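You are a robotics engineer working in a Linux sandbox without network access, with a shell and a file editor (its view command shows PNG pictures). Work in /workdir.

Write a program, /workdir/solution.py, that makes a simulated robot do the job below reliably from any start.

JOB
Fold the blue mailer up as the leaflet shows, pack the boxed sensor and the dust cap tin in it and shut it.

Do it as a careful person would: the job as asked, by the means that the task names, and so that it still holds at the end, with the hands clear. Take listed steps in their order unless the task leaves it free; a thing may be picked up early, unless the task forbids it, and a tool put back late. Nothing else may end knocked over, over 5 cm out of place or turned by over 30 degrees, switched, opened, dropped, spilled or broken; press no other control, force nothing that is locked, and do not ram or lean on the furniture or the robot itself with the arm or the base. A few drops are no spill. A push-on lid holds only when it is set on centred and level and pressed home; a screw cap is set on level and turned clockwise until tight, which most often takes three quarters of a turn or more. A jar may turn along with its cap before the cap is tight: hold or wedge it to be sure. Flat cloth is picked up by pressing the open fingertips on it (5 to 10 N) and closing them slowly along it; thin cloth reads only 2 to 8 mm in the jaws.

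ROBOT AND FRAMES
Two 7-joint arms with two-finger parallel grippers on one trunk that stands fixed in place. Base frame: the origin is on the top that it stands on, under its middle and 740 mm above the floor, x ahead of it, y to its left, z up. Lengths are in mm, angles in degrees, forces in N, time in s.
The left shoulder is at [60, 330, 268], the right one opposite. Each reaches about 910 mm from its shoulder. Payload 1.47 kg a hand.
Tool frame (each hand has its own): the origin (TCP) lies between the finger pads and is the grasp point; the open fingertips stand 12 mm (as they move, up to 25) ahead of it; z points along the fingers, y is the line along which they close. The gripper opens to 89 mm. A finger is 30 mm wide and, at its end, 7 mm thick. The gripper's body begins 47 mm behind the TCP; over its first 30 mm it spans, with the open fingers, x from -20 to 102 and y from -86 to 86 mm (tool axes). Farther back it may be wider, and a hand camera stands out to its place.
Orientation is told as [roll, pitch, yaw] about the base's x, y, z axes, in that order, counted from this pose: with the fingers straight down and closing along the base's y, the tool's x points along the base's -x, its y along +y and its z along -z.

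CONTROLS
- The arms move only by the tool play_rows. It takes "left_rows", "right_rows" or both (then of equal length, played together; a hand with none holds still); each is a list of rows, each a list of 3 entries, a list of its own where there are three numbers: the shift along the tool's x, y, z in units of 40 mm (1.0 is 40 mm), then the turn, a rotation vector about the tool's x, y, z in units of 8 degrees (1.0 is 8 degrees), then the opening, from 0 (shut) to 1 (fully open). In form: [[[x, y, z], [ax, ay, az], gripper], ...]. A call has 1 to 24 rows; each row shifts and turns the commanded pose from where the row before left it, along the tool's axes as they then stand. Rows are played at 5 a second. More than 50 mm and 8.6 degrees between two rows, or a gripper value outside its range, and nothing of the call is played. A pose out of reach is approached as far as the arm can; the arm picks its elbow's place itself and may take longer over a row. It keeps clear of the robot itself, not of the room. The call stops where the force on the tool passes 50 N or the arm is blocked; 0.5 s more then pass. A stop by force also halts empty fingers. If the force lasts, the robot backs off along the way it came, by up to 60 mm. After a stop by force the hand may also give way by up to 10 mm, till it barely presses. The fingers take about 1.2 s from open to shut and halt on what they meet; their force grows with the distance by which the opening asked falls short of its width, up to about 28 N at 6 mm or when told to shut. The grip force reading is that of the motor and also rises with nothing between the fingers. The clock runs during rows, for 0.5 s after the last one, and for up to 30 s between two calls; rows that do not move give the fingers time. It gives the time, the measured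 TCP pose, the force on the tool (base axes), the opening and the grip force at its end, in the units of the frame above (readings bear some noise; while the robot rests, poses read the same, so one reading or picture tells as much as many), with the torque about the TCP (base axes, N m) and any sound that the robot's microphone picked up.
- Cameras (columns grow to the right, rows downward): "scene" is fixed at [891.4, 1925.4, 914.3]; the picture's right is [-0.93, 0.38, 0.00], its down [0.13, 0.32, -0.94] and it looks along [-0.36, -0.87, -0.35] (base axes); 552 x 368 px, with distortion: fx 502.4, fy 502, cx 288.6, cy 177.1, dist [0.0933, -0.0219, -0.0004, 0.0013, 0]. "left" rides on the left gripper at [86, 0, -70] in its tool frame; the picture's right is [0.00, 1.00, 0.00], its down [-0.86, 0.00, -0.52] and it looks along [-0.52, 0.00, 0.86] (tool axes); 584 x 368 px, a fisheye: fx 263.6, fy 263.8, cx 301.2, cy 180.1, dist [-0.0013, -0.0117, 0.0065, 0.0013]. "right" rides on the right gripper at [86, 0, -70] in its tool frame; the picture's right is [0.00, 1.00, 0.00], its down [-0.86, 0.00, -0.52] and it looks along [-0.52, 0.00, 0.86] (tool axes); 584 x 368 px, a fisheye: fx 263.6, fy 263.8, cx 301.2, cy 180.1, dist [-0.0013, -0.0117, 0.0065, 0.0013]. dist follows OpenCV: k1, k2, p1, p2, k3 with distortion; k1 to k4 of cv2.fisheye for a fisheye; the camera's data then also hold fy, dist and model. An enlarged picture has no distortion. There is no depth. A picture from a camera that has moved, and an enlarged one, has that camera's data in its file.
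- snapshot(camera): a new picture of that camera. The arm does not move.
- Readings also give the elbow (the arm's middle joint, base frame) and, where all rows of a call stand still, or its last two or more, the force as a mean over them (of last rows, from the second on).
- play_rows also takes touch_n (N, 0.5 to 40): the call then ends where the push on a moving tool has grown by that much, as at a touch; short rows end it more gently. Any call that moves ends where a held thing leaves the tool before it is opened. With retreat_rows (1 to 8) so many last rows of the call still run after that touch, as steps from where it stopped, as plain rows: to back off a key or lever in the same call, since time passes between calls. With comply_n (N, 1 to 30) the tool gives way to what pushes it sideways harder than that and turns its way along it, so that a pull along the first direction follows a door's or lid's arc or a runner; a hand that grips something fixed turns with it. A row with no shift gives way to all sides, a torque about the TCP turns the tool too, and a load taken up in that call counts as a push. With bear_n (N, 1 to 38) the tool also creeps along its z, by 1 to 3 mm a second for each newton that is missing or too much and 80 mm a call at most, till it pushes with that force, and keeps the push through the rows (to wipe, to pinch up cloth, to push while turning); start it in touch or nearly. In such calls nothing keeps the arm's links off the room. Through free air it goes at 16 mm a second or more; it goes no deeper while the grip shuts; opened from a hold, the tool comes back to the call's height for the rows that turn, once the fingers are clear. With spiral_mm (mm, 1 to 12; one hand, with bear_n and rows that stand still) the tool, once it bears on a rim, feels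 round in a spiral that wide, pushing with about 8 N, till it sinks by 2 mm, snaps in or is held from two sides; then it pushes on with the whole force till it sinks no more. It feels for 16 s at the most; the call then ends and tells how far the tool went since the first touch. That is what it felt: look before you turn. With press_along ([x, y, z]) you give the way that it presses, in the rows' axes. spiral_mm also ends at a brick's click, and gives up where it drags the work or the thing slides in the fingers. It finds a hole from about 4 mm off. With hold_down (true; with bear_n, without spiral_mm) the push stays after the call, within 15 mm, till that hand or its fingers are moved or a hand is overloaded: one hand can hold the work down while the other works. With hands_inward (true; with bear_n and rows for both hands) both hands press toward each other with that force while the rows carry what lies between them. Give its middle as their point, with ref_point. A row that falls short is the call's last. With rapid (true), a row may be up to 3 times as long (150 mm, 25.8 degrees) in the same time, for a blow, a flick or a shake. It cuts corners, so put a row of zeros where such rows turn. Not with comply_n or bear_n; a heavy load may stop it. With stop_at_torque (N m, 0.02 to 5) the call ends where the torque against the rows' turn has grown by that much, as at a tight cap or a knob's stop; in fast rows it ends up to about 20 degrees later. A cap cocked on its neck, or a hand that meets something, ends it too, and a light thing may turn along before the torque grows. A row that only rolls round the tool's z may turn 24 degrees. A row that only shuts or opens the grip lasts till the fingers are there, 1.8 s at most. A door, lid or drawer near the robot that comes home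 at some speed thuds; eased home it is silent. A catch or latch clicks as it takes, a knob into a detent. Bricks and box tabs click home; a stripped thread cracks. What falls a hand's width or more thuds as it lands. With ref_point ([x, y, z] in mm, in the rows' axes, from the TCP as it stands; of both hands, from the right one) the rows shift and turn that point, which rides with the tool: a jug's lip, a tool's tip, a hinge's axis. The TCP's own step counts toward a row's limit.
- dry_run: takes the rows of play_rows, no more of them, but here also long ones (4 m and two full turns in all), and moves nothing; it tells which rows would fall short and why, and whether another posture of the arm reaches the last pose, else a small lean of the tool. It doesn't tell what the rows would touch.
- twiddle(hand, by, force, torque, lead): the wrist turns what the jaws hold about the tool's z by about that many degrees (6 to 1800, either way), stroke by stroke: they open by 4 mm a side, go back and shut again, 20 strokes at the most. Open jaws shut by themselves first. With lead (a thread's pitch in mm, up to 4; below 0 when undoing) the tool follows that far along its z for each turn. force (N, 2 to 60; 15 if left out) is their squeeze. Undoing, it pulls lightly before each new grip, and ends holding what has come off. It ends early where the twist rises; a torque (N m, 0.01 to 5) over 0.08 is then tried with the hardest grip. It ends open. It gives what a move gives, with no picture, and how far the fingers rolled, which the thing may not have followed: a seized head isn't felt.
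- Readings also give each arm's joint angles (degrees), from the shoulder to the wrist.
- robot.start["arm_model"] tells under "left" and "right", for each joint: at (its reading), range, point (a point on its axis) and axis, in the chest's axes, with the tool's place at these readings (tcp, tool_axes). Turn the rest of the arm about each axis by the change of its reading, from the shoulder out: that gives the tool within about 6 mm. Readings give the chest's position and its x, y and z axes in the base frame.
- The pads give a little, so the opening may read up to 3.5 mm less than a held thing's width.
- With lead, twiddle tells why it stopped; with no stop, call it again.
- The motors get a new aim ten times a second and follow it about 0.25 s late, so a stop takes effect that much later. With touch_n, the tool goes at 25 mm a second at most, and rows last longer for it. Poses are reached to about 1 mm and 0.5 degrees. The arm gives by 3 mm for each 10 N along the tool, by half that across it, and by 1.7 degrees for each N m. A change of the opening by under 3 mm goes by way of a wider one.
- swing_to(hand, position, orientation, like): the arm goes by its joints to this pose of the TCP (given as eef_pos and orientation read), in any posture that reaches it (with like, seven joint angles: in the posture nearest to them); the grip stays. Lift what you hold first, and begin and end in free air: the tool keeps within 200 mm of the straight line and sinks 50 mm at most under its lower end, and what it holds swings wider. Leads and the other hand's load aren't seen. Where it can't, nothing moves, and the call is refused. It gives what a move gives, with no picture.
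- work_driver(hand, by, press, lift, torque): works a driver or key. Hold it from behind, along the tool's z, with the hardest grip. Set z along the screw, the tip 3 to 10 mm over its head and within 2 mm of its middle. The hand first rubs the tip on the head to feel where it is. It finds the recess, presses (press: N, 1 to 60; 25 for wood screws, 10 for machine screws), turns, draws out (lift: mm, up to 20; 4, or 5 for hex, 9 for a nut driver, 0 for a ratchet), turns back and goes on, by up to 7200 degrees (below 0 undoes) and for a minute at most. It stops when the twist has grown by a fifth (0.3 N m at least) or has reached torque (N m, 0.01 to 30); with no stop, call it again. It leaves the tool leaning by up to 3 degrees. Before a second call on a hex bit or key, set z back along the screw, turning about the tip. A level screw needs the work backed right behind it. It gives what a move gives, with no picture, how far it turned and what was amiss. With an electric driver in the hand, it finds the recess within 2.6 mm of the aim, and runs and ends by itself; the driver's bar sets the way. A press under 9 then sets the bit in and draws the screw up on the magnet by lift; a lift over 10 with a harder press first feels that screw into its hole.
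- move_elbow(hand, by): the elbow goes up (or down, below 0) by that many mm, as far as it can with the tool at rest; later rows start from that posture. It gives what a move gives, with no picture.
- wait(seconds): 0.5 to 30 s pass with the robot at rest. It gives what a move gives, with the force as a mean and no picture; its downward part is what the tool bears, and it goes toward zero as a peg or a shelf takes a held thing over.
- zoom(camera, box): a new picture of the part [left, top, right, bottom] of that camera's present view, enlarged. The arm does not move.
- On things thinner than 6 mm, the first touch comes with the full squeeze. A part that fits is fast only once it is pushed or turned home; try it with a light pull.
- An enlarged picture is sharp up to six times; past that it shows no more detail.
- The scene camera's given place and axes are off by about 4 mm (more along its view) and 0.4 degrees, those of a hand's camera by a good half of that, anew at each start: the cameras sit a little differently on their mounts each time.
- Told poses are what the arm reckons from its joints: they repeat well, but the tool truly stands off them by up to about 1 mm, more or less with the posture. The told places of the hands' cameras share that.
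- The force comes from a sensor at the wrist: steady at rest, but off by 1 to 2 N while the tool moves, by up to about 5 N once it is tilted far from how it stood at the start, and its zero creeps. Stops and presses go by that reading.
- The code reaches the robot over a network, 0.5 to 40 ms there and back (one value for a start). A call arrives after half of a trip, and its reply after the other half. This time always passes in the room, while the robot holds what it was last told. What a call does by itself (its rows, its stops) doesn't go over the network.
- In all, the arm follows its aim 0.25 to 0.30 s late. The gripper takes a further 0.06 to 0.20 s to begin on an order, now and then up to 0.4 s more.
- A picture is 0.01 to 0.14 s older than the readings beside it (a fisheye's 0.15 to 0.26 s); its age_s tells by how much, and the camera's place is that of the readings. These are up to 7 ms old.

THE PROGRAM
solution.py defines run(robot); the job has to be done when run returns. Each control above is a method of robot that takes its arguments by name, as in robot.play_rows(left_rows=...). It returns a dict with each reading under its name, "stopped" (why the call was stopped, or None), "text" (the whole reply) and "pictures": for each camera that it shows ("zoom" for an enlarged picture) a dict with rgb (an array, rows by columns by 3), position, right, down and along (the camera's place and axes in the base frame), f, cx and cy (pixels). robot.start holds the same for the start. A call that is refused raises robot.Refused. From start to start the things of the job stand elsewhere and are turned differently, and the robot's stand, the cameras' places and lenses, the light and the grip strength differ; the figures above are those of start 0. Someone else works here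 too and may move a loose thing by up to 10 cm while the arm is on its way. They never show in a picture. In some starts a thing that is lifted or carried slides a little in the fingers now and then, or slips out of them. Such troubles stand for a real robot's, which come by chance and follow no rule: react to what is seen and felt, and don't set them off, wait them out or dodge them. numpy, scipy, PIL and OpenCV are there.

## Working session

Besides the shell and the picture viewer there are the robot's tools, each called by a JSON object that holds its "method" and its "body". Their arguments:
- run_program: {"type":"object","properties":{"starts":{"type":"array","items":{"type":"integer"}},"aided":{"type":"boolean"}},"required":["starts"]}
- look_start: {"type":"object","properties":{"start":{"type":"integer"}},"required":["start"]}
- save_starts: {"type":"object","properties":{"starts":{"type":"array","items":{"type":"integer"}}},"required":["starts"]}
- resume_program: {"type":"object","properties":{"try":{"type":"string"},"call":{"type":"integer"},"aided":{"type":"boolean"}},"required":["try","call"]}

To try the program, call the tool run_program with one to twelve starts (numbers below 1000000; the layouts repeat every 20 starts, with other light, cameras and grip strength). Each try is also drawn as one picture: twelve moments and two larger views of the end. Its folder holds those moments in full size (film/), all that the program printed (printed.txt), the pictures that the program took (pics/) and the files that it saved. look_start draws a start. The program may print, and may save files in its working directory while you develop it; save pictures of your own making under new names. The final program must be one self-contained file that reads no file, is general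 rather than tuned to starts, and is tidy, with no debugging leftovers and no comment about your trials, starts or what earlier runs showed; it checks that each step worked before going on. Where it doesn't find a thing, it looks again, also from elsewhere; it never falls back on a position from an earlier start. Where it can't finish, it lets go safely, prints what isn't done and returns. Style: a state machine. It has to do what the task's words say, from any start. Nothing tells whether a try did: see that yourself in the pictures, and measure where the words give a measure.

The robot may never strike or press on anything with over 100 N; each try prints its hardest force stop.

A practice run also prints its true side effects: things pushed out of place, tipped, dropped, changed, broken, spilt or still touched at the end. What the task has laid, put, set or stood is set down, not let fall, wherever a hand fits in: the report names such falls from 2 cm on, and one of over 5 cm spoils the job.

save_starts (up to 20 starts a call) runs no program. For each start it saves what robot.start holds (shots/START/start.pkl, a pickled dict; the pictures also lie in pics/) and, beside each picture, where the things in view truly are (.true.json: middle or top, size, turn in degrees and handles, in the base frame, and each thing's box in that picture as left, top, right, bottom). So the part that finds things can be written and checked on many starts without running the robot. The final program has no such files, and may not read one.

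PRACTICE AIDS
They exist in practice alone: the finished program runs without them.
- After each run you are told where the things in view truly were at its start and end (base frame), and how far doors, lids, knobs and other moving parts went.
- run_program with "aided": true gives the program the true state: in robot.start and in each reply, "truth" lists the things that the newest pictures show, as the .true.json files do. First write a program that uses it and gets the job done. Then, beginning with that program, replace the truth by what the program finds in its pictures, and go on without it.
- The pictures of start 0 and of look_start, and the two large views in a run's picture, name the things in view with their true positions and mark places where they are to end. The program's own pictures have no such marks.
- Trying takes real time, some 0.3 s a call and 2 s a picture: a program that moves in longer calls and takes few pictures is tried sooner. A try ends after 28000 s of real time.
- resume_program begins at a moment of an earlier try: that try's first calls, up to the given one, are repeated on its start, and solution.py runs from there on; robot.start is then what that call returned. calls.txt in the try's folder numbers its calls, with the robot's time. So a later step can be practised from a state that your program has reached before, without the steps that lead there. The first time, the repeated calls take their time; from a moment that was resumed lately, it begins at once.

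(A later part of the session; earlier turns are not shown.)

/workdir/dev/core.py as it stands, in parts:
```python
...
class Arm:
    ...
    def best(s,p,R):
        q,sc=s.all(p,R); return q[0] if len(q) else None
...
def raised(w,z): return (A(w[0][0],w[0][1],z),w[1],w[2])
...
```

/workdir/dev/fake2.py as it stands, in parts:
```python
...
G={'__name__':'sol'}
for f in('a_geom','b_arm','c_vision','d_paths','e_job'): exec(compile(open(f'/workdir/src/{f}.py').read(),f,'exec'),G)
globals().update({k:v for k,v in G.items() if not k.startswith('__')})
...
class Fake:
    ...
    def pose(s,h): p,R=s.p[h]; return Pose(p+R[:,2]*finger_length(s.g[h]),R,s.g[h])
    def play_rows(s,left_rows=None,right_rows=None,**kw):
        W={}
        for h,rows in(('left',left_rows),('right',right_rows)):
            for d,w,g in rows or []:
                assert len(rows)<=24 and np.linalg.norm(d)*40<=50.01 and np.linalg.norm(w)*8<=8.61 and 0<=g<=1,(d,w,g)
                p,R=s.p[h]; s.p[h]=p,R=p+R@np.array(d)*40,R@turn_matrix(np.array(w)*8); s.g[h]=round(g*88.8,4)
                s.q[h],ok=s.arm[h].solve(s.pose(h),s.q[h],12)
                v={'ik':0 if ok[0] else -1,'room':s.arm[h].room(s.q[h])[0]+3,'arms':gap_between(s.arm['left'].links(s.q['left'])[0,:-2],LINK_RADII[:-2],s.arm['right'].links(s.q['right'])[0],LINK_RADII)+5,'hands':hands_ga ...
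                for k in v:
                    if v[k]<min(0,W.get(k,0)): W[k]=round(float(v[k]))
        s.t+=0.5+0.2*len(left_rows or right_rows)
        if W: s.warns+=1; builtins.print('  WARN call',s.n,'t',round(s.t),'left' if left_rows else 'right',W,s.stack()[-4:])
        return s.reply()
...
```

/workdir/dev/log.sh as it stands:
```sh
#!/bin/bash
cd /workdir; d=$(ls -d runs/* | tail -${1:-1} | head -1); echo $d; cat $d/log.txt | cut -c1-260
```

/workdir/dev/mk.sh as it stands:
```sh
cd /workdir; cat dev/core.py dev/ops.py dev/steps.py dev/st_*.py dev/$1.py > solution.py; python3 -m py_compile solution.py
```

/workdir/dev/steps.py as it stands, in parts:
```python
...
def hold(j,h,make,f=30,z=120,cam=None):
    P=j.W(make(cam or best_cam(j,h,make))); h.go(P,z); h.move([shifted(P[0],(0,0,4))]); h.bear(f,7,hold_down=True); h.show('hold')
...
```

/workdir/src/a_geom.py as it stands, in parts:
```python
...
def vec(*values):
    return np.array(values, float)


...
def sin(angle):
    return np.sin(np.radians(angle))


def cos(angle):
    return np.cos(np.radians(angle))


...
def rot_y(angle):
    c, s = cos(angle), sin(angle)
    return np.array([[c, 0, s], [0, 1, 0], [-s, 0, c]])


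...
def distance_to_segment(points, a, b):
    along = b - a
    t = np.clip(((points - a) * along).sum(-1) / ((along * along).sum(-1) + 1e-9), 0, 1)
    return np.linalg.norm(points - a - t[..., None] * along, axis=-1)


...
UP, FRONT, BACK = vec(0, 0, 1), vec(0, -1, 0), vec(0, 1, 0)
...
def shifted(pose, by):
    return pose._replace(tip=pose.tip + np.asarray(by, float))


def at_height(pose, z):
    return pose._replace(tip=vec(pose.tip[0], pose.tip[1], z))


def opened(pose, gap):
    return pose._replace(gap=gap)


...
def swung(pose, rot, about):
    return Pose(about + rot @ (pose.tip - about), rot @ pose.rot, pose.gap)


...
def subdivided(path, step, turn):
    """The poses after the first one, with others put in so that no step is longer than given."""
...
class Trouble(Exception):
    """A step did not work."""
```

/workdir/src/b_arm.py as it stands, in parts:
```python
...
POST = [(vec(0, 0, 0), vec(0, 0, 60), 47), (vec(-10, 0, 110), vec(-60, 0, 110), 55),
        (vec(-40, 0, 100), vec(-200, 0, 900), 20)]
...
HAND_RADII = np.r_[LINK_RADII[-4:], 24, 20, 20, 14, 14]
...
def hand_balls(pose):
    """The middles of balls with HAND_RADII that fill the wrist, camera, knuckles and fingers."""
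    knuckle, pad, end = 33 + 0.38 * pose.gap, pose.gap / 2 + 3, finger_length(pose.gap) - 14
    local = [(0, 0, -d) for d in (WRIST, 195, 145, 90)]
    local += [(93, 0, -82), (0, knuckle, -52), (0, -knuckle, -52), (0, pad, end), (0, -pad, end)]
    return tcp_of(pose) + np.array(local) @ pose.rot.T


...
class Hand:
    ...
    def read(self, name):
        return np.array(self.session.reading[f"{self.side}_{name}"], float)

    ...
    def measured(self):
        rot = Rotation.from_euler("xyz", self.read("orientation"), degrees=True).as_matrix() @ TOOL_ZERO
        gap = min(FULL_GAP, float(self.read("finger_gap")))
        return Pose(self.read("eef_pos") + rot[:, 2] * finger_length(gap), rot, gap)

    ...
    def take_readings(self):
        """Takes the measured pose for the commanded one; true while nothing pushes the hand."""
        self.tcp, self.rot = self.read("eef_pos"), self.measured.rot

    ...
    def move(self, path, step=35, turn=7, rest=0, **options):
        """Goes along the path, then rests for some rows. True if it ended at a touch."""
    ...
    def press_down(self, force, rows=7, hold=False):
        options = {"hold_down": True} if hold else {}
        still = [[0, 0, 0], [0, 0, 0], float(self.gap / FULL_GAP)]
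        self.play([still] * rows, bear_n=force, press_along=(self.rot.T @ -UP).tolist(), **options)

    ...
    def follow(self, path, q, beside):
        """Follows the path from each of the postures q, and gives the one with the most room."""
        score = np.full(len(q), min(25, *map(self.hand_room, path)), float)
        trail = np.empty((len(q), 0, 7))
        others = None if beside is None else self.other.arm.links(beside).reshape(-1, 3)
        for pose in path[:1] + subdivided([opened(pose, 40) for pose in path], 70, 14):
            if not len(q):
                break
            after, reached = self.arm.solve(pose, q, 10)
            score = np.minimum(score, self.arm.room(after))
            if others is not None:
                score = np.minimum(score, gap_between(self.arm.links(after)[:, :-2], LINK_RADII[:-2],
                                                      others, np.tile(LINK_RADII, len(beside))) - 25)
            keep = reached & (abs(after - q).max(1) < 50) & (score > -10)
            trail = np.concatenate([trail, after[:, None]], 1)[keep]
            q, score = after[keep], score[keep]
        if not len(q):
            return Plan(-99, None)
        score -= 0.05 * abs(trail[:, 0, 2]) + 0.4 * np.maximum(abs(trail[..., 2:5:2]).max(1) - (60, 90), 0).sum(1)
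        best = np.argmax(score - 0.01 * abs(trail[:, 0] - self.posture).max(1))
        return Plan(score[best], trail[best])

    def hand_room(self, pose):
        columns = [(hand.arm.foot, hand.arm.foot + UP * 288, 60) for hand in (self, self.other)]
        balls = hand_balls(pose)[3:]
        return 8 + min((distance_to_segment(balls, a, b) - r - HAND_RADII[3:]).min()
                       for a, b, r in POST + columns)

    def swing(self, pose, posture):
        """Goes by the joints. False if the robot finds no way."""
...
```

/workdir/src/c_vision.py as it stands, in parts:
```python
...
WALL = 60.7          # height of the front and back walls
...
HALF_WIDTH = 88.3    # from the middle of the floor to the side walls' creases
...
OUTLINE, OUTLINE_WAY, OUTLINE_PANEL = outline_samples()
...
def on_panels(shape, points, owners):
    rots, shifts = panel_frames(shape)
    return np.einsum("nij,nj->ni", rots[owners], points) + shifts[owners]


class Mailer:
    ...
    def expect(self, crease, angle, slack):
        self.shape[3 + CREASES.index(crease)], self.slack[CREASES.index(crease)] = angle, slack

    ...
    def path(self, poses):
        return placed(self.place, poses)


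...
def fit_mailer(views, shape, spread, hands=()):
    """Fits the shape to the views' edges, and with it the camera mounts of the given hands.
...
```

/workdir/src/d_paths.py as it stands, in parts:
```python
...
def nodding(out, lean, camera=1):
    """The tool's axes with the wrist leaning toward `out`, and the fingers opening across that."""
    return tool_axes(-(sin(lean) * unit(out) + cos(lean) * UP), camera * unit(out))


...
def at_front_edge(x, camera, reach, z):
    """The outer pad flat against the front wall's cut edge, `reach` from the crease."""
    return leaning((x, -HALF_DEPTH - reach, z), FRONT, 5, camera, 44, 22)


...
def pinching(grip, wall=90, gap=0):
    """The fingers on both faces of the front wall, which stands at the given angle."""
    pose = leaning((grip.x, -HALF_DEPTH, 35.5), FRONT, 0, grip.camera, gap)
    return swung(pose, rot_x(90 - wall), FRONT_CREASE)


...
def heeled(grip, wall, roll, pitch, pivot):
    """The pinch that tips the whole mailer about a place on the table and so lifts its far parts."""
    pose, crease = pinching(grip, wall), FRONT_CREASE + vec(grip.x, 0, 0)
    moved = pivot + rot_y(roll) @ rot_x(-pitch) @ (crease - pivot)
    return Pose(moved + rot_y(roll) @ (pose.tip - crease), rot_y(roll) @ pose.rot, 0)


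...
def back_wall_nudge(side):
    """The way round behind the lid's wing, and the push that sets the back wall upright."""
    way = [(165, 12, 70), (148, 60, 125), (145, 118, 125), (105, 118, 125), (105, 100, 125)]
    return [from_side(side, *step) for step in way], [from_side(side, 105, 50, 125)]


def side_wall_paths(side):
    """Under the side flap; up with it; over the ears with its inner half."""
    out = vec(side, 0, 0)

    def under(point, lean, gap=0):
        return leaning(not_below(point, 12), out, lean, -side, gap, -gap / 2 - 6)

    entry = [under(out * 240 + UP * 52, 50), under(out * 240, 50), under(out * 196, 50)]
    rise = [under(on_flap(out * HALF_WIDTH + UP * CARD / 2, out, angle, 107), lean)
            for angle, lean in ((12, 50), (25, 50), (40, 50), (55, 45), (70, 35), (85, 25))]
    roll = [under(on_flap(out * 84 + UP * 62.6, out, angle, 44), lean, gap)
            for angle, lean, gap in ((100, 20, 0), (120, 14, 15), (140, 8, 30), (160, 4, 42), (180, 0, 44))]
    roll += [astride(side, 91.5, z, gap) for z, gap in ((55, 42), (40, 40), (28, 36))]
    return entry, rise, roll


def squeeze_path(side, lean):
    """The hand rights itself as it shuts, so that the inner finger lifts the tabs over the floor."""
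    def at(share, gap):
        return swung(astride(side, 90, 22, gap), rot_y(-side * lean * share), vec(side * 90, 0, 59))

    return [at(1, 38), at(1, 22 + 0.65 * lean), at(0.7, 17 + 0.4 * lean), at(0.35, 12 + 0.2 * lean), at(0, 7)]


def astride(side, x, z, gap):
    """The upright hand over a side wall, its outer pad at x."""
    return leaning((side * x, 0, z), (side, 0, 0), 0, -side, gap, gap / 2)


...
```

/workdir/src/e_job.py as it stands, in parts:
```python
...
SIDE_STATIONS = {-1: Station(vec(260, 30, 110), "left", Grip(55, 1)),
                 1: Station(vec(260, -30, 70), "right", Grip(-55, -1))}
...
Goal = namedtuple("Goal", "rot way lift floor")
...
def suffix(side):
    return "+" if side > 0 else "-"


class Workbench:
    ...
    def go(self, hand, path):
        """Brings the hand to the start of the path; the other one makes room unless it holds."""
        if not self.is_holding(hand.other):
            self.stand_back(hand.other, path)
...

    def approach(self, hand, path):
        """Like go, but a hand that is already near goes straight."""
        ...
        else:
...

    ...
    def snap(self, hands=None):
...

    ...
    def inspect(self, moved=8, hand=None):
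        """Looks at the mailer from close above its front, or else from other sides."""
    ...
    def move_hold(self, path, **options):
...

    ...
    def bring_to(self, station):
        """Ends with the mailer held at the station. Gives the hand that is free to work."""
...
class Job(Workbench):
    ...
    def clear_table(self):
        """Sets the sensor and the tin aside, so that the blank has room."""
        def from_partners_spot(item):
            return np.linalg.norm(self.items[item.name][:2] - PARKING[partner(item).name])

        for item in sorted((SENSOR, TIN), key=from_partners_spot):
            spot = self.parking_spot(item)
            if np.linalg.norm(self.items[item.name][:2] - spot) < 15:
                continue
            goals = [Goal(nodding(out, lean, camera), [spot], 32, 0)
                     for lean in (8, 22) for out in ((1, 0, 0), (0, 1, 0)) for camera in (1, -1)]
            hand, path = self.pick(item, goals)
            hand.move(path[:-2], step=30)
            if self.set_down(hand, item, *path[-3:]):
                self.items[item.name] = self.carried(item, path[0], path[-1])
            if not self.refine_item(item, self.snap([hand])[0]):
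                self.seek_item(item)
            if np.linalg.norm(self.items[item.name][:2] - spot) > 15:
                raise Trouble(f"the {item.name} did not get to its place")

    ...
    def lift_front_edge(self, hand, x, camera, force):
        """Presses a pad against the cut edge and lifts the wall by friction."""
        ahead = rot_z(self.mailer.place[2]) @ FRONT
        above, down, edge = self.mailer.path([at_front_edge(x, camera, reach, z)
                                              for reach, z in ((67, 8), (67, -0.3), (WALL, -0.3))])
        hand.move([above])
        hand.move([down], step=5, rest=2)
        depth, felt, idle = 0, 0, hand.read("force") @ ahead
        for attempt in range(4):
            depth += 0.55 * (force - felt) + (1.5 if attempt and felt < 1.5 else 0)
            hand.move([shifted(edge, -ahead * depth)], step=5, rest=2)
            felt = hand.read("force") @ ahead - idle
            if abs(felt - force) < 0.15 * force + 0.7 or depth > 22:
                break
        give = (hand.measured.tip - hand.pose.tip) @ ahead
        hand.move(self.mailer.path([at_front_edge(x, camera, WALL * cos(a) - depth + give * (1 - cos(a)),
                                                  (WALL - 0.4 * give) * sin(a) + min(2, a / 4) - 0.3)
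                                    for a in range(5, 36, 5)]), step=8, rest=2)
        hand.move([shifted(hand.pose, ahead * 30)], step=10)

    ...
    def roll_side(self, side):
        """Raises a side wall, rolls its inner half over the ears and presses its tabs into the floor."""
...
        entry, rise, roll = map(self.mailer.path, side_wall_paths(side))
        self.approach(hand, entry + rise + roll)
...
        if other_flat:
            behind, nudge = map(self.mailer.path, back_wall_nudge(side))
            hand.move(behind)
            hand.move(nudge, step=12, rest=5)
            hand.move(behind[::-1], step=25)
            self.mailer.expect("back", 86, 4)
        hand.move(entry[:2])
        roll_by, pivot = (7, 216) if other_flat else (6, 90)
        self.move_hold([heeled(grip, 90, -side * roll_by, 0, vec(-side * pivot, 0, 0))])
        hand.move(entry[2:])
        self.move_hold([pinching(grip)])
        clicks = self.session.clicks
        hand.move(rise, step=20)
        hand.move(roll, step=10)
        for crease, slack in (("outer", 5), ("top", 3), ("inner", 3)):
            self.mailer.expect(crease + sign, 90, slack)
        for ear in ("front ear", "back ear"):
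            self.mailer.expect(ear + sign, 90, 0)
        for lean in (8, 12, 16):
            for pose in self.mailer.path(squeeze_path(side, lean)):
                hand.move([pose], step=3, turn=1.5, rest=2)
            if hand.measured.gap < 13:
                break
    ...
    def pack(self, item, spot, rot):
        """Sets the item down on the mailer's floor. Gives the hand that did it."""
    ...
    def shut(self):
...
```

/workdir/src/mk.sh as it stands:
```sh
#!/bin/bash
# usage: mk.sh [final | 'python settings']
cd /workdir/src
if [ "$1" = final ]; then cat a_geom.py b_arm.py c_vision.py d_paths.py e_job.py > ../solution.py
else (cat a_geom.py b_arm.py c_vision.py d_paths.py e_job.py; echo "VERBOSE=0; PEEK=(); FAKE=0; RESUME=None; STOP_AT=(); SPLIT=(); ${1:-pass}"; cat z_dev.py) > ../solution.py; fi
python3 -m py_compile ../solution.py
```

View /tmp/a.png

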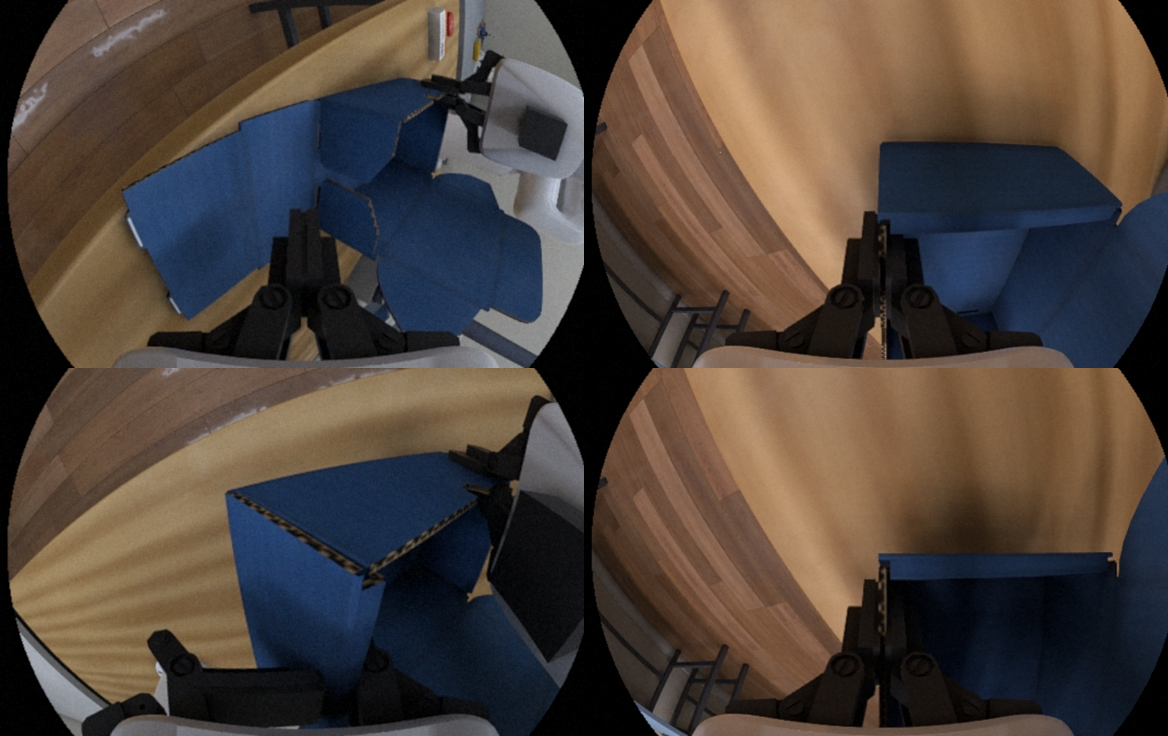

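```bash
cd /workdir/src; python3 - <<'E'
def sub(s,a,b,n=1):
    assert s.count(a)>=1,a
    assert n==0 or s.count(a)==n,(a,s.count(a))
    return s.replace(a,b)
p='b_arm.py'; s=open(p).read()
s=sub(s,'''        balls = hand_balls(pose)[3:]
        return 8 + min((distance_to_segment(balls, a, b) - r - HAND_RADII[3:]).min()
                       for a, b, r in POST + columns)
''','''        balls = hand_balls(pose)
        shoulder = np.linalg.norm(balls[:4] - self.other.arm.foot - UP * 268, axis=1).min() - 208
        return 8 + min(shoulder, *((distance_to_segment(balls[3:], a, b) - r - HAND_RADII[3:]).min()
                                   for a, b, r in POST + columns))
''')
s=sub(s,'''    def hand_room(self, pose):
''','''    def hand_room(self, pose):
        """The hand's margin to the post, the arms' columns and the other shoulder."""
''')
open(p,'w').write(s)
p='../dev/fake2.py'; s=open(p).read()
s=sub(s,"v={'ik':","v={'sh':np.linalg.norm(hand_balls(s.pose(h))[:4]-s.arm['left' if h=='right' else 'right'].foot-UP*268,axis=1).min()-197,'ik':")
open(p,'w').write(s)
E
./mk.sh 'TRIES=1; PEEK=("roll_side","lift_front_edge"); SPLIT=("roll, step","move(rise"); RESUME=[("040_start13",249),("040_start1",55)]; STOP_AT=("pack the sensor","set the front wall")'; cd ..; (timeout 560 python3 dev/fake2.py 1 2 3 4 5 6 7 8 9 11 12 13 14 15 16 17 18 2>&1 | grep -v Gimbal | grep -v "^The mailer" | cut -c1-160 | tr '\n' ' ' | sed 's/#### /\n/g' > /tmp/fk.txt &) 
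```

```text
(no output)
```

{"method": "resume_program", "body": {"try": "040_start1", "call": 55, "aided": true}}

```text
start 1: the program ran to its end; ended at 125 s after 42 calls; force stops 0; side effects: none; picture: runs/041_start1/film.png
truly, at the start (base frame, mm): blue mailer middle [243.0, 254.0, 2.0], turned -29.0 degrees; boxed sensor middle [202.0, 22.0, 10.0], turned -65.0 degrees; blue mailer inside top [245.0, 257.0, 3.0], turned -29.0 degrees; dust cap tin middle [389.0, -189.0, 9.0], turned -56.0 degrees; blue mailer right lid wing middle [411.0, 351.0, 2.0], turned to 0.0 degrees (shut 90.0, open 0.0); blue mailer lid middle [324.0, 399.0, 2.0], turned to -0.0 degrees (shut 90.0, open 0.0); blue mailer right back ear middle [378.0, 273.0, 2.0], turned to 0.0 degrees (shut 90.0, open 0.0); blue mailer tuck flap middle [363.0, 468.0, 2.0], turned to -0.0 degrees (shut 90.0, open 0.0); blue mailer right inner wall middle [406.0, 163.0, 2.0], turned to 0.0 degrees (shut 90.0, open 0.0); blue mailer right front ear middle [298.0, 129.0, 2.0], turned to -0.0 degrees (shut 90.0, open 0.0); blue mailer right wall top middle [377.0, 179.0, 2.0], turned to 0.0 degrees (shut 90.0, open 0.0); blue mailer back wall middle [284.0, 327.0, 2.0], turned to -0.0 degrees (shut 90.0, open 0.0); blue mailer right outer wall middle [347.0, 196.0, 2.0], turned to -0.0 degrees (shut 90.0, open 0.0); blue mailer left lid wing middle [238.0, 448.0, 2.0], turned to 0.0 degrees (shut 90.0, open 0.0); blue mailer left back ear middle [189.0, 379.0, 2.0], turned to 0.0 degrees (shut 90.0, open 0.0); blue mailer front wall middle [202.0, 181.0, 2.0], turned to 0.0 degrees (shut 90.0, open 0.0)
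truly, at the end (base frame, mm): blue mailer middle [246.0, 257.0, 2.0], turned -29.0 degrees; boxed sensor middle [294.0, -282.0, 10.0], turned 0.0 degrees; blue mailer inside top [248.0, 261.0, 3.0], turned -29.0 degrees; dust cap tin middle [288.0, -374.0, 9.0], turned -57.0 degrees; blue mailer front wall middle [210.0, 193.0, 24.0], turned to 47.5 degrees (shut 90.0, open 0.0); blue mailer right front ear middle [305.0, 140.0, 23.0], turned to 0.0 degrees (shut 90.0, open 0.0); blue mailer back wall middle [288.0, 331.0, 2.0], turned to 0.1 degrees (shut 90.0, open 0.0); blue mailer lid middle [328.0, 402.0, 2.0], turned to -0.1 degrees (shut 90.0, open 0.0); blue mailer left front ear middle [116.0, 246.0, 23.0], turned to -1.2 degrees (shut 90.0, open 0.0); blue mailer left back ear middle [192.0, 382.0, 2.0], turned to 0.0 degrees (shut 90.0, open 0.0); blue mailer right outer wall middle [350.0, 199.0, 2.0], turned to 0.4 degrees (shut 90.0, open 0.0); blue mailer left lid wing middle [241.0, 451.0, 2.0], turned to -0.0 degrees (shut 90.0, open 0.0); blue mailer right back ear middle [381.0, 276.0, 2.0], turned to 0.0 degrees (shut 90.0, open 0.0); blue mailer right lid wing middle [415.0, 354.0, 2.0], turned to -0.0 degrees (shut 90.0, open 0.0); blue mailer right wall top middle [380.0, 182.0, 2.0], turned to -0.0 degrees (shut 90.0, open 0.0); blue mailer left outer wall middle [143.0, 315.0, 2.0], turned to 0.0 degrees (shut 90.0, open 0.0)
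truly, parts that move: blue mailer right lid wing turns from 90 (shut) to 0 (open) degrees: 0 at the start, 0 to 0 on the way, -0 at the end; blue mailer lid turns from 90 (shut) to 0 (open) degrees: -0 at the start, -0.1 to -0 on the way, -0.1 at the end; blue mailer right back ear turns from 90 (shut) to 0 (open) degrees: 0 at the start, 0 to 0 on the way, 0 at the end; blue mailer tuck flap turns from 90 (shut) to 0 (open) degrees: -0 at the start, -0 to -0 on the way, -0 at the end; blue mailer right inner wall turns from 90 (shut) to 0 (open) degrees: 0 at the start, 0 to 0 on the way, -0 at the end; blue mailer right front ear turns from 90 (shut) to 0 (open) degrees: -0 at the start, -0 to -0 on the way, 0 at the end; blue mailer right wall top turns from 90 (shut) to 0 (open) degrees: 0 at the start, 0 to 0 on the way, -0 at the end; blue mailer back wall turns from 90 (shut) to 0 (open) degrees: -0 at the start, -0 to 0.1 on the way, 0.1 at the end
```

{"method": "resume_program", "body": {"try": "040_start13", "call": 249, "aided": true}}

```text
start 13: the program ran to its end; ended at 445 s after 63 calls; force stops 0; side effects: mailer front is still touched; picture: runs/042_start13/film.png
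truly, at the start (base frame, mm): blue mailer middle [205.0, 85.0, 2.0], turned 107.0 degrees; boxed sensor middle [188.0, -208.0, 10.0], turned 163.0 degrees; blue mailer inside top [202.0, 84.0, 3.0], turned 107.0 degrees; dust cap tin middle [101.0, -92.0, 11.0], turned -47.0 degrees; blue mailer front wall middle [285.0, 110.0, 2.0], turned to -0.0 degrees (shut 90.0, open 0.0); blue mailer right front ear middle [252.0, 213.0, 2.0], turned to -0.0 degrees (shut 90.0, open 0.0); blue mailer left inner wall middle [261.0, -93.0, 2.0], turned to 0.0 degrees (shut 90.0, open 0.0); blue mailer left front ear middle [317.0, 6.0, 2.0], turned to -0.0 degrees (shut 90.0, open 0.0); blue mailer left wall top middle [251.0, -61.0, 2.0], turned to 0.0 degrees (shut 90.0, open 0.0); blue mailer left outer wall middle [241.0, -29.0, 2.0], turned to 0.0 degrees (shut 90.0, open 0.0); blue mailer right outer wall middle [170.0, 198.0, 2.0], turned to -0.0 degrees (shut 90.0, open 0.0); blue mailer right wall top middle [160.0, 231.0, 2.0], turned to 0.0 degrees (shut 90.0, open 0.0); blue mailer left back ear middle [159.0, -43.0, 2.0], turned to 0.0 degrees (shut 90.0, open 0.0); blue mailer right inner wall middle [150.0, 263.0, 2.0], turned to 0.0 degrees (shut 90.0, open 0.0); blue mailer back wall middle [125.0, 60.0, 2.0], turned to -0.0 degrees (shut 90.0, open 0.0); blue mailer right back ear middle [94.0, 164.0, 2.0], turned to 0.0 degrees (shut 90.0, open 0.0)
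truly, at the end (base frame, mm): blue mailer middle [260.0, -29.0, 2.0], turned 70.0 degrees; boxed sensor middle [298.0, -280.0, 10.0], turned 180.0 degrees; blue mailer inside top [256.0, -27.0, 3.0], turned 70.0 degrees; dust cap tin middle [293.0, -372.0, 9.0], turned -45.0 degrees; blue mailer left wall top middle [231.0, -109.0, 62.0], turned to 92.7 degrees (shut 90.0, open 0.0); blue mailer front wall middle [310.0, -47.0, 32.0], turned to 89.9 degrees (shut 90.0, open 0.0); blue mailer left inner wall middle [232.0, -105.0, 32.0], turned to 86.6 degrees (shut 90.0, open 0.0); blue mailer left outer wall middle [230.0, -112.0, 32.0], turned to 89.5 degrees (shut 90.0, open 0.0); blue mailer right lid wing middle [237.0, 85.0, 115.0], turned to 0.7 degrees (shut 90.0, open 0.0); blue mailer right wall top middle [289.0, 51.0, 62.0], turned to 92.9 degrees (shut 90.0, open 0.0); blue mailer left back ear middle [201.0, -98.0, 32.0], turned to 89.4 degrees (shut 90.0, open 0.0); blue mailer lid middle [203.0, -8.0, 114.0], turned to 0.8 degrees (shut 90.0, open 0.0); blue mailer tuck flap middle [199.0, -7.0, 193.0], turned to 1.0 degrees (shut 90.0, open 0.0); blue mailer right inner wall middle [288.0, 48.0, 32.0], turned to 86.4 degrees (shut 90.0, open 0.0); blue mailer right outer wall middle [290.0, 54.0, 32.0], turned to 89.5 degrees (shut 90.0, open 0.0); blue mailer back wall middle [208.0, -10.0, 32.0], turned to 86.0 degrees (shut 90.0, open 0.0)
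truly, parts that move: blue mailer front wall turns from 90 (shut) to 0 (open) degrees: -0 at the start, -0 to 145 on the way, 89.9 at the end; blue mailer right front ear turns from 90 (shut) to 0 (open) degrees: -0 at the start, -19.5 to 160.2 on the way, 89.5 at the end; blue mailer left inner wall turns from 90 (shut) to 0 (open) degrees: 0 at the start, 0 to 109.6 on the way, 86.6 at the end; blue mailer left front ear turns from 90 (shut) to 0 (open) degrees: -0 at the start, -19.5 to 158.8 on the way, 89.5 at the end; blue mailer left wall top turns from 90 (shut) to 0 (open) degrees: 0 at the start, 0 to 97.8 on the way, 92.7 at the end; blue mailer left outer wall turns from 90 (shut) to 0 (open) degrees: 0 at the start, -0.5 to 90.4 on the way, 89.5 at the end; blue mailer right outer wall turns from 90 (shut) to 0 (open) degrees: -0 at the start, -0 to 90.5 on the way, 89.5 at the end; blue mailer right wall top turns from 90 (shut) to 0 (open) degrees: 0 at the start, -0.5 to 98.9 on the way, 92.9 at the end
```

```bash
cd /workdir; cat /tmp/fk.txt | cut -c1-330; echo; sh dev/log.sh 2 | cut -c1-130 | head -30; sh dev/log.sh 1 | cut -c1-130 | head -32
```

```text
start 1 t 615 calls 426 swings 15 warns 0 cpu 4 
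start 2 t 602 calls 414 swings 11 warns 0 cpu 4 
start 3 t 596 calls 406 swings 16 warns 0 cpu 4 
start 4 t 587 calls 402 swings 12 warns 0 cpu 4 
start 5 t 592 calls 405 swings 14 warns 0 cpu 4 
start 6 t 585 calls 403 swings 14 warns 0 cpu 3 
start 7 t 587 calls 402 swings 11 warns 0 cpu 3 
start 8 t 583 calls 401 swings 13 warns 0 cpu 3 
start 9 t 591 calls 404 swings 16 warns 0 cpu 4 
start 11 t 584 calls 402 swings 14 warns 0 cpu 4 
start 12   WARN call 107 t 139 right {'ik': -1} ['raise_front'] t 618 calls 427 swings 14 warns 1 cpu 4 
start 13 t 586 calls 402 swings 13 warns 0 cpu 5 
start 14 t 597 calls 405 swings 16 warns 0 cpu 5 
start 15   WARN call 50 t 75 left {'sh': -12} ['clear_table'] t 602 calls 408 swings 18 warns 1 cpu 4 
start 16 t 593 calls 405 swings 14 warns 0 cpu 3 
start 17 t 594 calls 406 swings 16 warns 0 cpu 3 
start 18 t 588 calls 404 swings 14 warns 0 cpu 3 

runs/041_start1
== raise the front wall call55 t80.1 real85
  L1 t81 [244. 254. 331.] err[ 1.2  0.5 -0.3] ag0.98 o27262 d0.4 
  L2 t90 [244. 254. 331.] err[ 1.   0.1 -0.1] ag0.97 o98820 d0.4 
  L3 t101 [242. 252. 331.] err[ 0.2 -1.8 -0.2] ag0.92 o166553 d0.5 
   <move([above]) F[1. 0. 0.] g44 z11> t103 [243. 254. -29.] 
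   <move([down], step=5, rest=2) F[0. 0. 0.] g44 z3> t104  
   <move([shifted(edge, -ahead *  F[ 2. -9.  5.] g46 z2> t106 [244. 254. -29.] 
   <move([shifted(edge, -ahead *  F[  2. -11.   4.] g46 z2> t107 [245. 256. -29.] 
   <move([shifted(edge, -ahead *  F[  2. -14.   7.] g47 z2> t108 [246. 256. -29.] 
   <move(self.mailer.path([at_fro F[  1. -11.   3.] g46 z36> t111 [246. 257. -29.] f34
   <move([shifted(hand.pose, ahea F[0. 0. 0.] g44 z38> t112  f12
  L4 t115 [246. 254. 331.] err[ 1.2 -2.3 -0. ] ag0.84 o156411 d0.7 f11/12
  L5 t124 [246. 257. 331.] err[ 0.1 -0.4 -0.5] ag0.91 o119428 d0.4 f49/48
== set the front wall call97 t124.5 real175
end t 124.5 real 175
runs/042_start13
== lock the right wall call249 t402.0 real624
   <move(entry[:2]) F[1. 1. 0.] g0 z7> t404 [260. -29.  70.] f90 b86 fe-90 be-89 o-90 t-93 i-87
   <move(entry[2:]) F[1. 1. 0.] g0 z8> t406 [260. -30.  70.] tilt6 
   <rise, step=20)#0 F[ 2.  1. -0.] g0> t408 [260. -29.  70.] be+91 o+13 t+8 i+7
   <rise, step=20)#1 F[ 1.  1. -0.] g0> t409  fe+92 o+23
   <rise, step=20)#2 F[2. 1. 0.] g0> t410  o+38
   <rise, step=20)#3 F[2. 1. 0.] g0> t411  o+53
   <rise, step=20)#4 F[ 2.  0. -0.] g0> t412  o+68 t+6 i+5
   <rise, step=20)#5 F[1. 1. 0.] g0> t413  o+83
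   <roll, step=10)#0 F[ 2.  0. -0.] g0> t414  o+90 t+9 i+8
   <roll, step=10)#1 F[2. 0. 2.] g15> t416 [259. -29.  70.] t+21 i+13
   <roll, step=10)#2 F[1. 1. 1.] g30> t417 [260. -29.  70.] t+41
   <roll, step=10)#3 F[-0.  0.  2.] g42> t418  t+59
   <roll, step=10)#4 F[-0.  0.  1.] g44> t419  t+80 i+10
   <roll, step=10)#5 F[-0.  0.  1.] g40> t421  t+94 i+8
   <roll, step=10)#6 F[-0.  0.  3.] g40> t422  t+99 i+24
   <roll, step=10)#7 F[-2. -0.  1.] g37> t423 [260. -28.  70.] i+40
   <move([pose], step=3, turn=1.5 F[0. 1. 1.] g39 z20> t426 [260. -29.  70.] i+51
   <move([pose], step=3, turn=1.5 F[-1.  1.  0.] g30 z21> t427 [260. -28.  70.] i+61
   <move([pose], step=3, turn=1.5 F[-2.  0.  2.] g24 z22> t429  t+86 i+78
   <move([pose], step=3, turn=1.5 F[-2.  1.  2.] g17 z22> t431 [261. -28.  70.] t+73 i+97
   <move([pose], step=3, turn=1.5 F[-1.  1.  1.] g10 z22> t433 [260. -29.  70.] fe+90 t+71 i+109
    heard 434.8  click, click
   <press_down(15, rows=8) F[ 2.  4. 13.] g10 z19> t435  t+80 i+100
   <move([at_height(hand.pose, 80 F[ 0.  0. -0.] g36 z76> t438  
   <move([top], rest=2) F[-0.  1. -0.] g0 z76> t439  
   <move([at_height(top, 68)]) F[0. 0. 1.] g0 z65> t440  
   <press_down(force, rows=8) F[-0.  8. 19.] g0 z61> t442  t+94 i+86
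   <move([at_height(top, 90)]) F[-0.  0. -0.] g0 z83> t443  
   <move([at_height(top, 130)]) F[-0.  1. -0.] g0 z130> t444  
  L1 t445 [258. -29.  70.] err[-0.7  1.5  0.1] ag0.65 o93015 d0.2 f92/90 b86/86 fe+90 be+90 o+89/90 t+90/93 i+90/86 fe-90 be-90/89
```

```bash
cd /workdir/src; cat > ../dev/sub.py <<'E'
class F:
    def __init__(s,n): s.p='/workdir/src/'+n+'.py'; s.s=open(s.p).read()
    def __call__(s,a,b,n=1):
        assert s.s.count(a)>=1,a
        assert n==0 or s.s.count(a)==n,(a,s.s.count(a))
        s.s=s.s.replace(a,b); open(s.p,'w').write(s.s)
    def between(s,a,b,new):
        i=s.s.index(a); j=s.s.index(b,i); s.s=s.s[:i]+new+s.s[j:]; open(s.p,'w').write(s.s)
A,B,C,P,J,Z=[F(n) for n in('a_geom','b_arm','c_vision','d_paths','e_job','z_dev')]
E
python3 - <<'E'
exec(open('/workdir/dev/sub.py').read())
B('''        score = np.full(len(q), min(25, *map(self.hand_room, path)), float)
''','''        steps = path[:1] + subdivided([opened(pose, 40) for pose in path], 70, 14)
        score = np.full(len(q), min(25, *map(self.hand_room, path + steps)), float)
''')
B('''        for pose in path[:1] + subdivided([opened(pose, 40) for pose in path], 70, 14):''','''        for pose in steps:''')
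J('''            goals = [Goal(nodding(out, lean, camera), [spot], 32, 0)''','''            way = [np.maximum(self.items[item.name][:2], (240, -np.inf)), spot]
            goals = [Goal(nodding(out, lean, camera), way, 32, 0)''')
J.between('''        above, down, edge = self.mailer.path([at_front_edge''','''        hand.move([shifted(hand.pose, ahead * 30)], step=10)''','''        above, beside, edge = self.mailer.path([at_front_edge(x, camera, reach, z)
                                                for reach, z in ((67, 8), (67, 0), (WALL, 0))])
        hand.move([above], rest=2)
        idle = hand.read("force")
        for sink in (0.5, 1.5, 2.5, 3.5):
            hand.move([shifted(beside, -UP * sink)], step=5, rest=2)
            if (hand.read("force") - idle)[2] > 1.5:
                break
        depth, felt = 0, 0
        for attempt in range(4):
            depth += 0.55 * (force - felt) + (1.5 if attempt and felt < 1.5 else 0)
            hand.move([shifted(edge, -ahead * depth - UP * sink)], step=5, rest=2)
            felt = (hand.read("force") - idle) @ ahead
            if abs(felt - force) < 0.15 * force + 0.7 or depth > 22:
                break
        give = (hand.measured.tip - hand.pose.tip) @ ahead
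        hand.move(self.mailer.path([at_front_edge(x, camera, WALL * cos(a) - depth + give * (1 - cos(a)),
                                                  (WALL - 0.4 * give) * sin(a) + min(2, a / 4) - 0.3)
                                    for a in range(5, 36, 5)]), step=8, rest=2)
''')
P('''"""Under the side flap; up with it; over the ears with its inner half."""''','''"""Under the side flap; up with it; its inner half over the ears; and down inside them."""''')
P.between('''            for angle, lean, gap in ((100, 20, 0)''','''def squeeze_path''','''            for angle, lean, gap in ((100, 20, 0), (120, 14, 18), (140, 8, 38), (160, 4, 53))]
    tuck = [astride(side, x, z, gap) for x, z, gap in ((99, 64, 53), (97, 54, 48), (94, 40, 42), (91.5, 28, 36))]
    return entry, rise, roll, tuck


''')
J('entry, rise, roll = map(','entry, rise, roll, tuck = map(')
J('self.approach(hand, entry + rise + roll)','self.approach(hand, entry + rise + roll + tuck)')
J('''        hand.move(roll, step=10)
''','''        hand.move(roll, step=10, rest=3)
        if hand.move(tuck, step=5, touch_n=14):
            raise Trouble("the side wall's inner half does not go down")
''')
E
./mk.sh pass; cd ..; timeout 560 python3 dev/fake2.py 1 2 4 5 9 13 14 15 17 2>&1 | grep -v Gimbal | grep -v "^The mailer" | cut -c1-160 | tr '\n' ' ' | sed 's/#### /\n/g'
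```

```text
start 1 t 625 calls 431 swings 15 warns 0 cpu 4 
start 2 t 615 calls 421 swings 12 warns 0 cpu 4 
start 4 t 596 calls 407 swings 12 warns 0 cpu 4 
start 5 t 599 calls 408 swings 14 warns 0 cpu 4 
start 9 t 600 calls 409 swings 16 warns 0 cpu 4 
start 13 t 595 calls 407 swings 13 warns 0 cpu 4 
start 14 t 607 calls 411 swings 17 warns 0 cpu 5 
start 15 t 597 calls 409 swings 16 warns 0 cpu 4 
start 17 t 591 calls 406 swings 13 warns 0 cpu 3 
```

```bash
cd /workdir/src; python3 - <<'E'
exec(open('/workdir/dev/sub.py').read())
P('''def squeeze_path(side, lean):''','''def regain_path(side, outer):
    """The open hand comes astride a side wall that has sprung back, and sets it upright again."""
    return [swung(astride(side, 101, z, 56), rot_y(side * (90 - outer) * share), vec(side * HALF_WIDTH, 0, 0))
            for z, share in ((135, 1), (58, 1), (56, 0.5), (54, 0))]


def squeeze_path(side, lean):''')
C('''    def outline(self, place=None):
        shape = self.shape if place is None else np.r_[place, self.shape[3:]]
        return on_panels(shape, OUTLINE, OUTLINE_PANEL)
''','''    def expect_all(self, guess):
        for crease, (angle, slack) in guess.items():
            self.expect(crease, angle, slack)

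    def outline(self):
        return on_panels(self.shape, OUTLINE, OUTLINE_PANEL)
''')
J('''    def viewpoints(self, hand''','''    def decide(self, guesses, moved=8):
        """Takes, of several guesses at some creases' angles, the one that explains the views best."""
        views, fits = self.snap(), []
        for guess in guesses:
            self.mailer.expect_all(guess)
            fit = fit_mailer(views, self.mailer.shape, np.r_[moved, moved, moved / 3, self.mailer.slack])
            fits.append((fit.overlap, fit.shape, self.mailer.slack.copy()))
        _, self.mailer.shape, self.mailer.slack = max(fits, key=first)

    def viewpoints(self, hand''')
J.between('    def roll_side(self, side):','    def pack(self, item, spot, rot):','''    def raise_side(self, hand, side):
        """The holder tips the blank so that a finger gets under the side flap, which is then raised."""
        entry, rise, roll, tuck = map(self.mailer.path, side_wall_paths(side))
        self.approach(hand, entry + rise + roll + tuck)
        grip, other_flat = self.hold.grip, self.mailer["outer" + suffix(-side)] < 45
        if other_flat:
            behind, nudge = map(self.mailer.path, back_wall_nudge(side))
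            hand.move(behind)
            hand.move(nudge, step=12, rest=5)
            hand.move(behind[::-1], step=25)
            self.mailer.expect("back", 86, 4)
        hand.move(entry[:2])
        roll_by, pivot = (7, 216) if other_flat else (6, 90)
        self.move_hold([heeled(grip, 90, -side * roll_by, 0, vec(-side * pivot, 0, 0))])
        hand.move(entry[2:])
        self.move_hold([pinching(grip)])
        hand.move(rise, step=20)
        hand.move(roll, step=10, rest=3)

    def lock_side(self, side):
        """Raises a side wall, rolls its inner half over the ears and presses its tabs into the floor."""
        hand, sign = self.bring_to(SIDE_STATIONS[side]), suffix(side)
        flat, sprung, locked = ({crease + sign: (angle, slack) for crease, angle in zip(SIDE_CREASES, angles)}
                                for angles, slack in (((3, 0, 0), 3), ((45, 52, 35), 15), ((90, 91, 88), 3)))
        tuck = self.mailer.path(side_wall_paths(side)[-1])
        if self.mailer["outer" + sign] < 25:
            self.raise_side(hand, side)
        else:
            regain = self.mailer.path(regain_path(side, max(35, self.mailer["outer" + sign])))
            self.go(hand, regain + tuck)
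            hand.move(regain, step=12)
            del tuck[0]
        self.mailer.expect_all(sprung)
        if hand.move(tuck, step=5, touch_n=14):
            raise Trouble("the side wall's inner half does not go down")
        clicked = self.seat_tabs(hand, side)
        self.mailer.expect_all(locked)
        if not clicked:
            self.decide([flat, sprung, locked])
        if self.mailer["outer" + sign] < 82:
            raise Trouble("the side wall's tabs do not hold")
        self.mailer.expect_all({"front ear" + sign: (90, 0), "back ear" + sign: (90, 0)})
        self.front_rest = 89

    def seat_tabs(self, hand, side):
        """Squeezes the two halves of the wall together and presses on its top. True if both tabs click."""
        clicks = self.session.clicks
        for lean in (8, 12, 16):
            for pose in self.mailer.path(squeeze_path(side, lean)):
                hand.move([pose], step=3, turn=1.5, rest=2)
            if hand.measured.gap < 13:
                hand.press_down(15, rows=8)
                break
        hand.grip(36, rest=1)
        hand.move([at_height(hand.pose, 80)])
        top = self.mailer.path([astride(side, 79, 80, 0)])[0]
        hand.move([top], rest=2)
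        for force in (18, 28):
            hand.move([at_height(top, 68)])
            hand.press_down(force, rows=8)
            hand.move([at_height(top, 90)])
            hand.take_readings()
            if self.session.clicks - clicks >= 2:
                break
        hand.move([at_height(top, 130)])
        return self.session.clicks - clicks >= 2

''')
J('Job.roll_side','Job.lock_side',0)
J('HOLD_FORCE = 27\n','HOLD_FORCE = 27\nSIDE_CREASES = ("outer", "top", "inner")\n')
J.between('''        views, fits = self.snap(), []
        for lid, tuck''','''    def shut(self):''','''        self.decide([{"lid": (lid, 10), "tuck": (tuck, 10 if lid < 60 else 0)}
                     for lid, tuck in ((90, 90), (72, 100), (45, 65), (20, 65), (0, 55))], moved=20)
        self.inspect()

''')
J('''        for crease, guess, slack in (("front", 84, 6), ("back", max(angle, 8), 4), ("lid", 3, 6)):
            self.mailer.expect(crease, guess, slack)
''','''        self.mailer.expect_all({"front": (84, 6), "back": (max(angle, 8), 4), "lid": (3, 6)})
''')
J('''            for crease, guess, slack in (("back", 85, 6), ("back ear+", -8, 8), ("back ear-", -8, 8)):
                self.mailer.expect(crease, guess, slack)
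''','''            self.mailer.expect_all({"back": (85, 6), "back ear+": (-8, 8), "back ear-": (-8, 8)})
''')
J('''        for sign in "+-":
            self.mailer.expect("front ear" + sign, -7, 5)
''','''        self.mailer.expect_all({"front ear+": (-7, 5), "front ear-": (-7, 5)})
''')
J('''        self.mailer.expect(wing, 93, 10)
        self.mailer.expect("back", 90, 3)
''','''        self.mailer.expect_all({wing: (93, 10), "back": (90, 3)})
''')
J('''        self.mailer.expect("tuck", 55, 10)
        self.mailer.expect("lid", 0, 5)
''','''        self.mailer.expect_all({"tuck": (55, 10), "lid": (0, 5)})
''')
E
./mk.sh pass; cd ..; timeout 560 python3 dev/fake2.py 6 2>&1 | grep -v Gimbal | cut -c1-160; grep -h "^  L" runs/040_start{1,3,12}/log.txt | tail -9 | cut -c1-150
```

```text
#### start 6
The mailer is folded, packed and shut.
t 594 calls 402 swings 14 warns 0 cpu 3
  L40 t578 [268.  83. 120.] err[ 1.  -0.8  0. ] tilt1 ag0.87 o50579 d0.4 
  L41 t631 [269.  83. 120.] err[-0.5 -0.5 -0.1] ag0.94 o15190 d0.5 t53/55 w-100/96
  L42 t637 [268.  84. 120.] err[ 0.8 -0.3 -0.2] ag0.96 o16327 d0.6 w+99
  L43 t674 [263.  82. 120.] err[ 1.7  0.8 -0.5] ag0.91 o5610 d0.5 l90 t90
  L44 t674 [263.  82. 120.] err[ 1.7  0.9 -0.5] ag0.93 o5610 d0.5 t100
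  L45 t674 [263.  82. 120.] err[ 1.7  1.1 -0.4] ag0.92 o5618 d0.5 t84
  L46 t674 [263.  82. 120.] err[ 1.6  1.2 -0.4] ag0.84 o5445 d0.5 l79 t80
  L47 t674 [263.  82. 120.] err[ 1.6  1.1 -0.4] ag0.71 o3908 d0.5 l43 t54
  L48 t682 [264.  82. 120.] err[ 1.6  0.1 -0.3] ag0.92 o33092 d0.8 l90/91 t86/88
```

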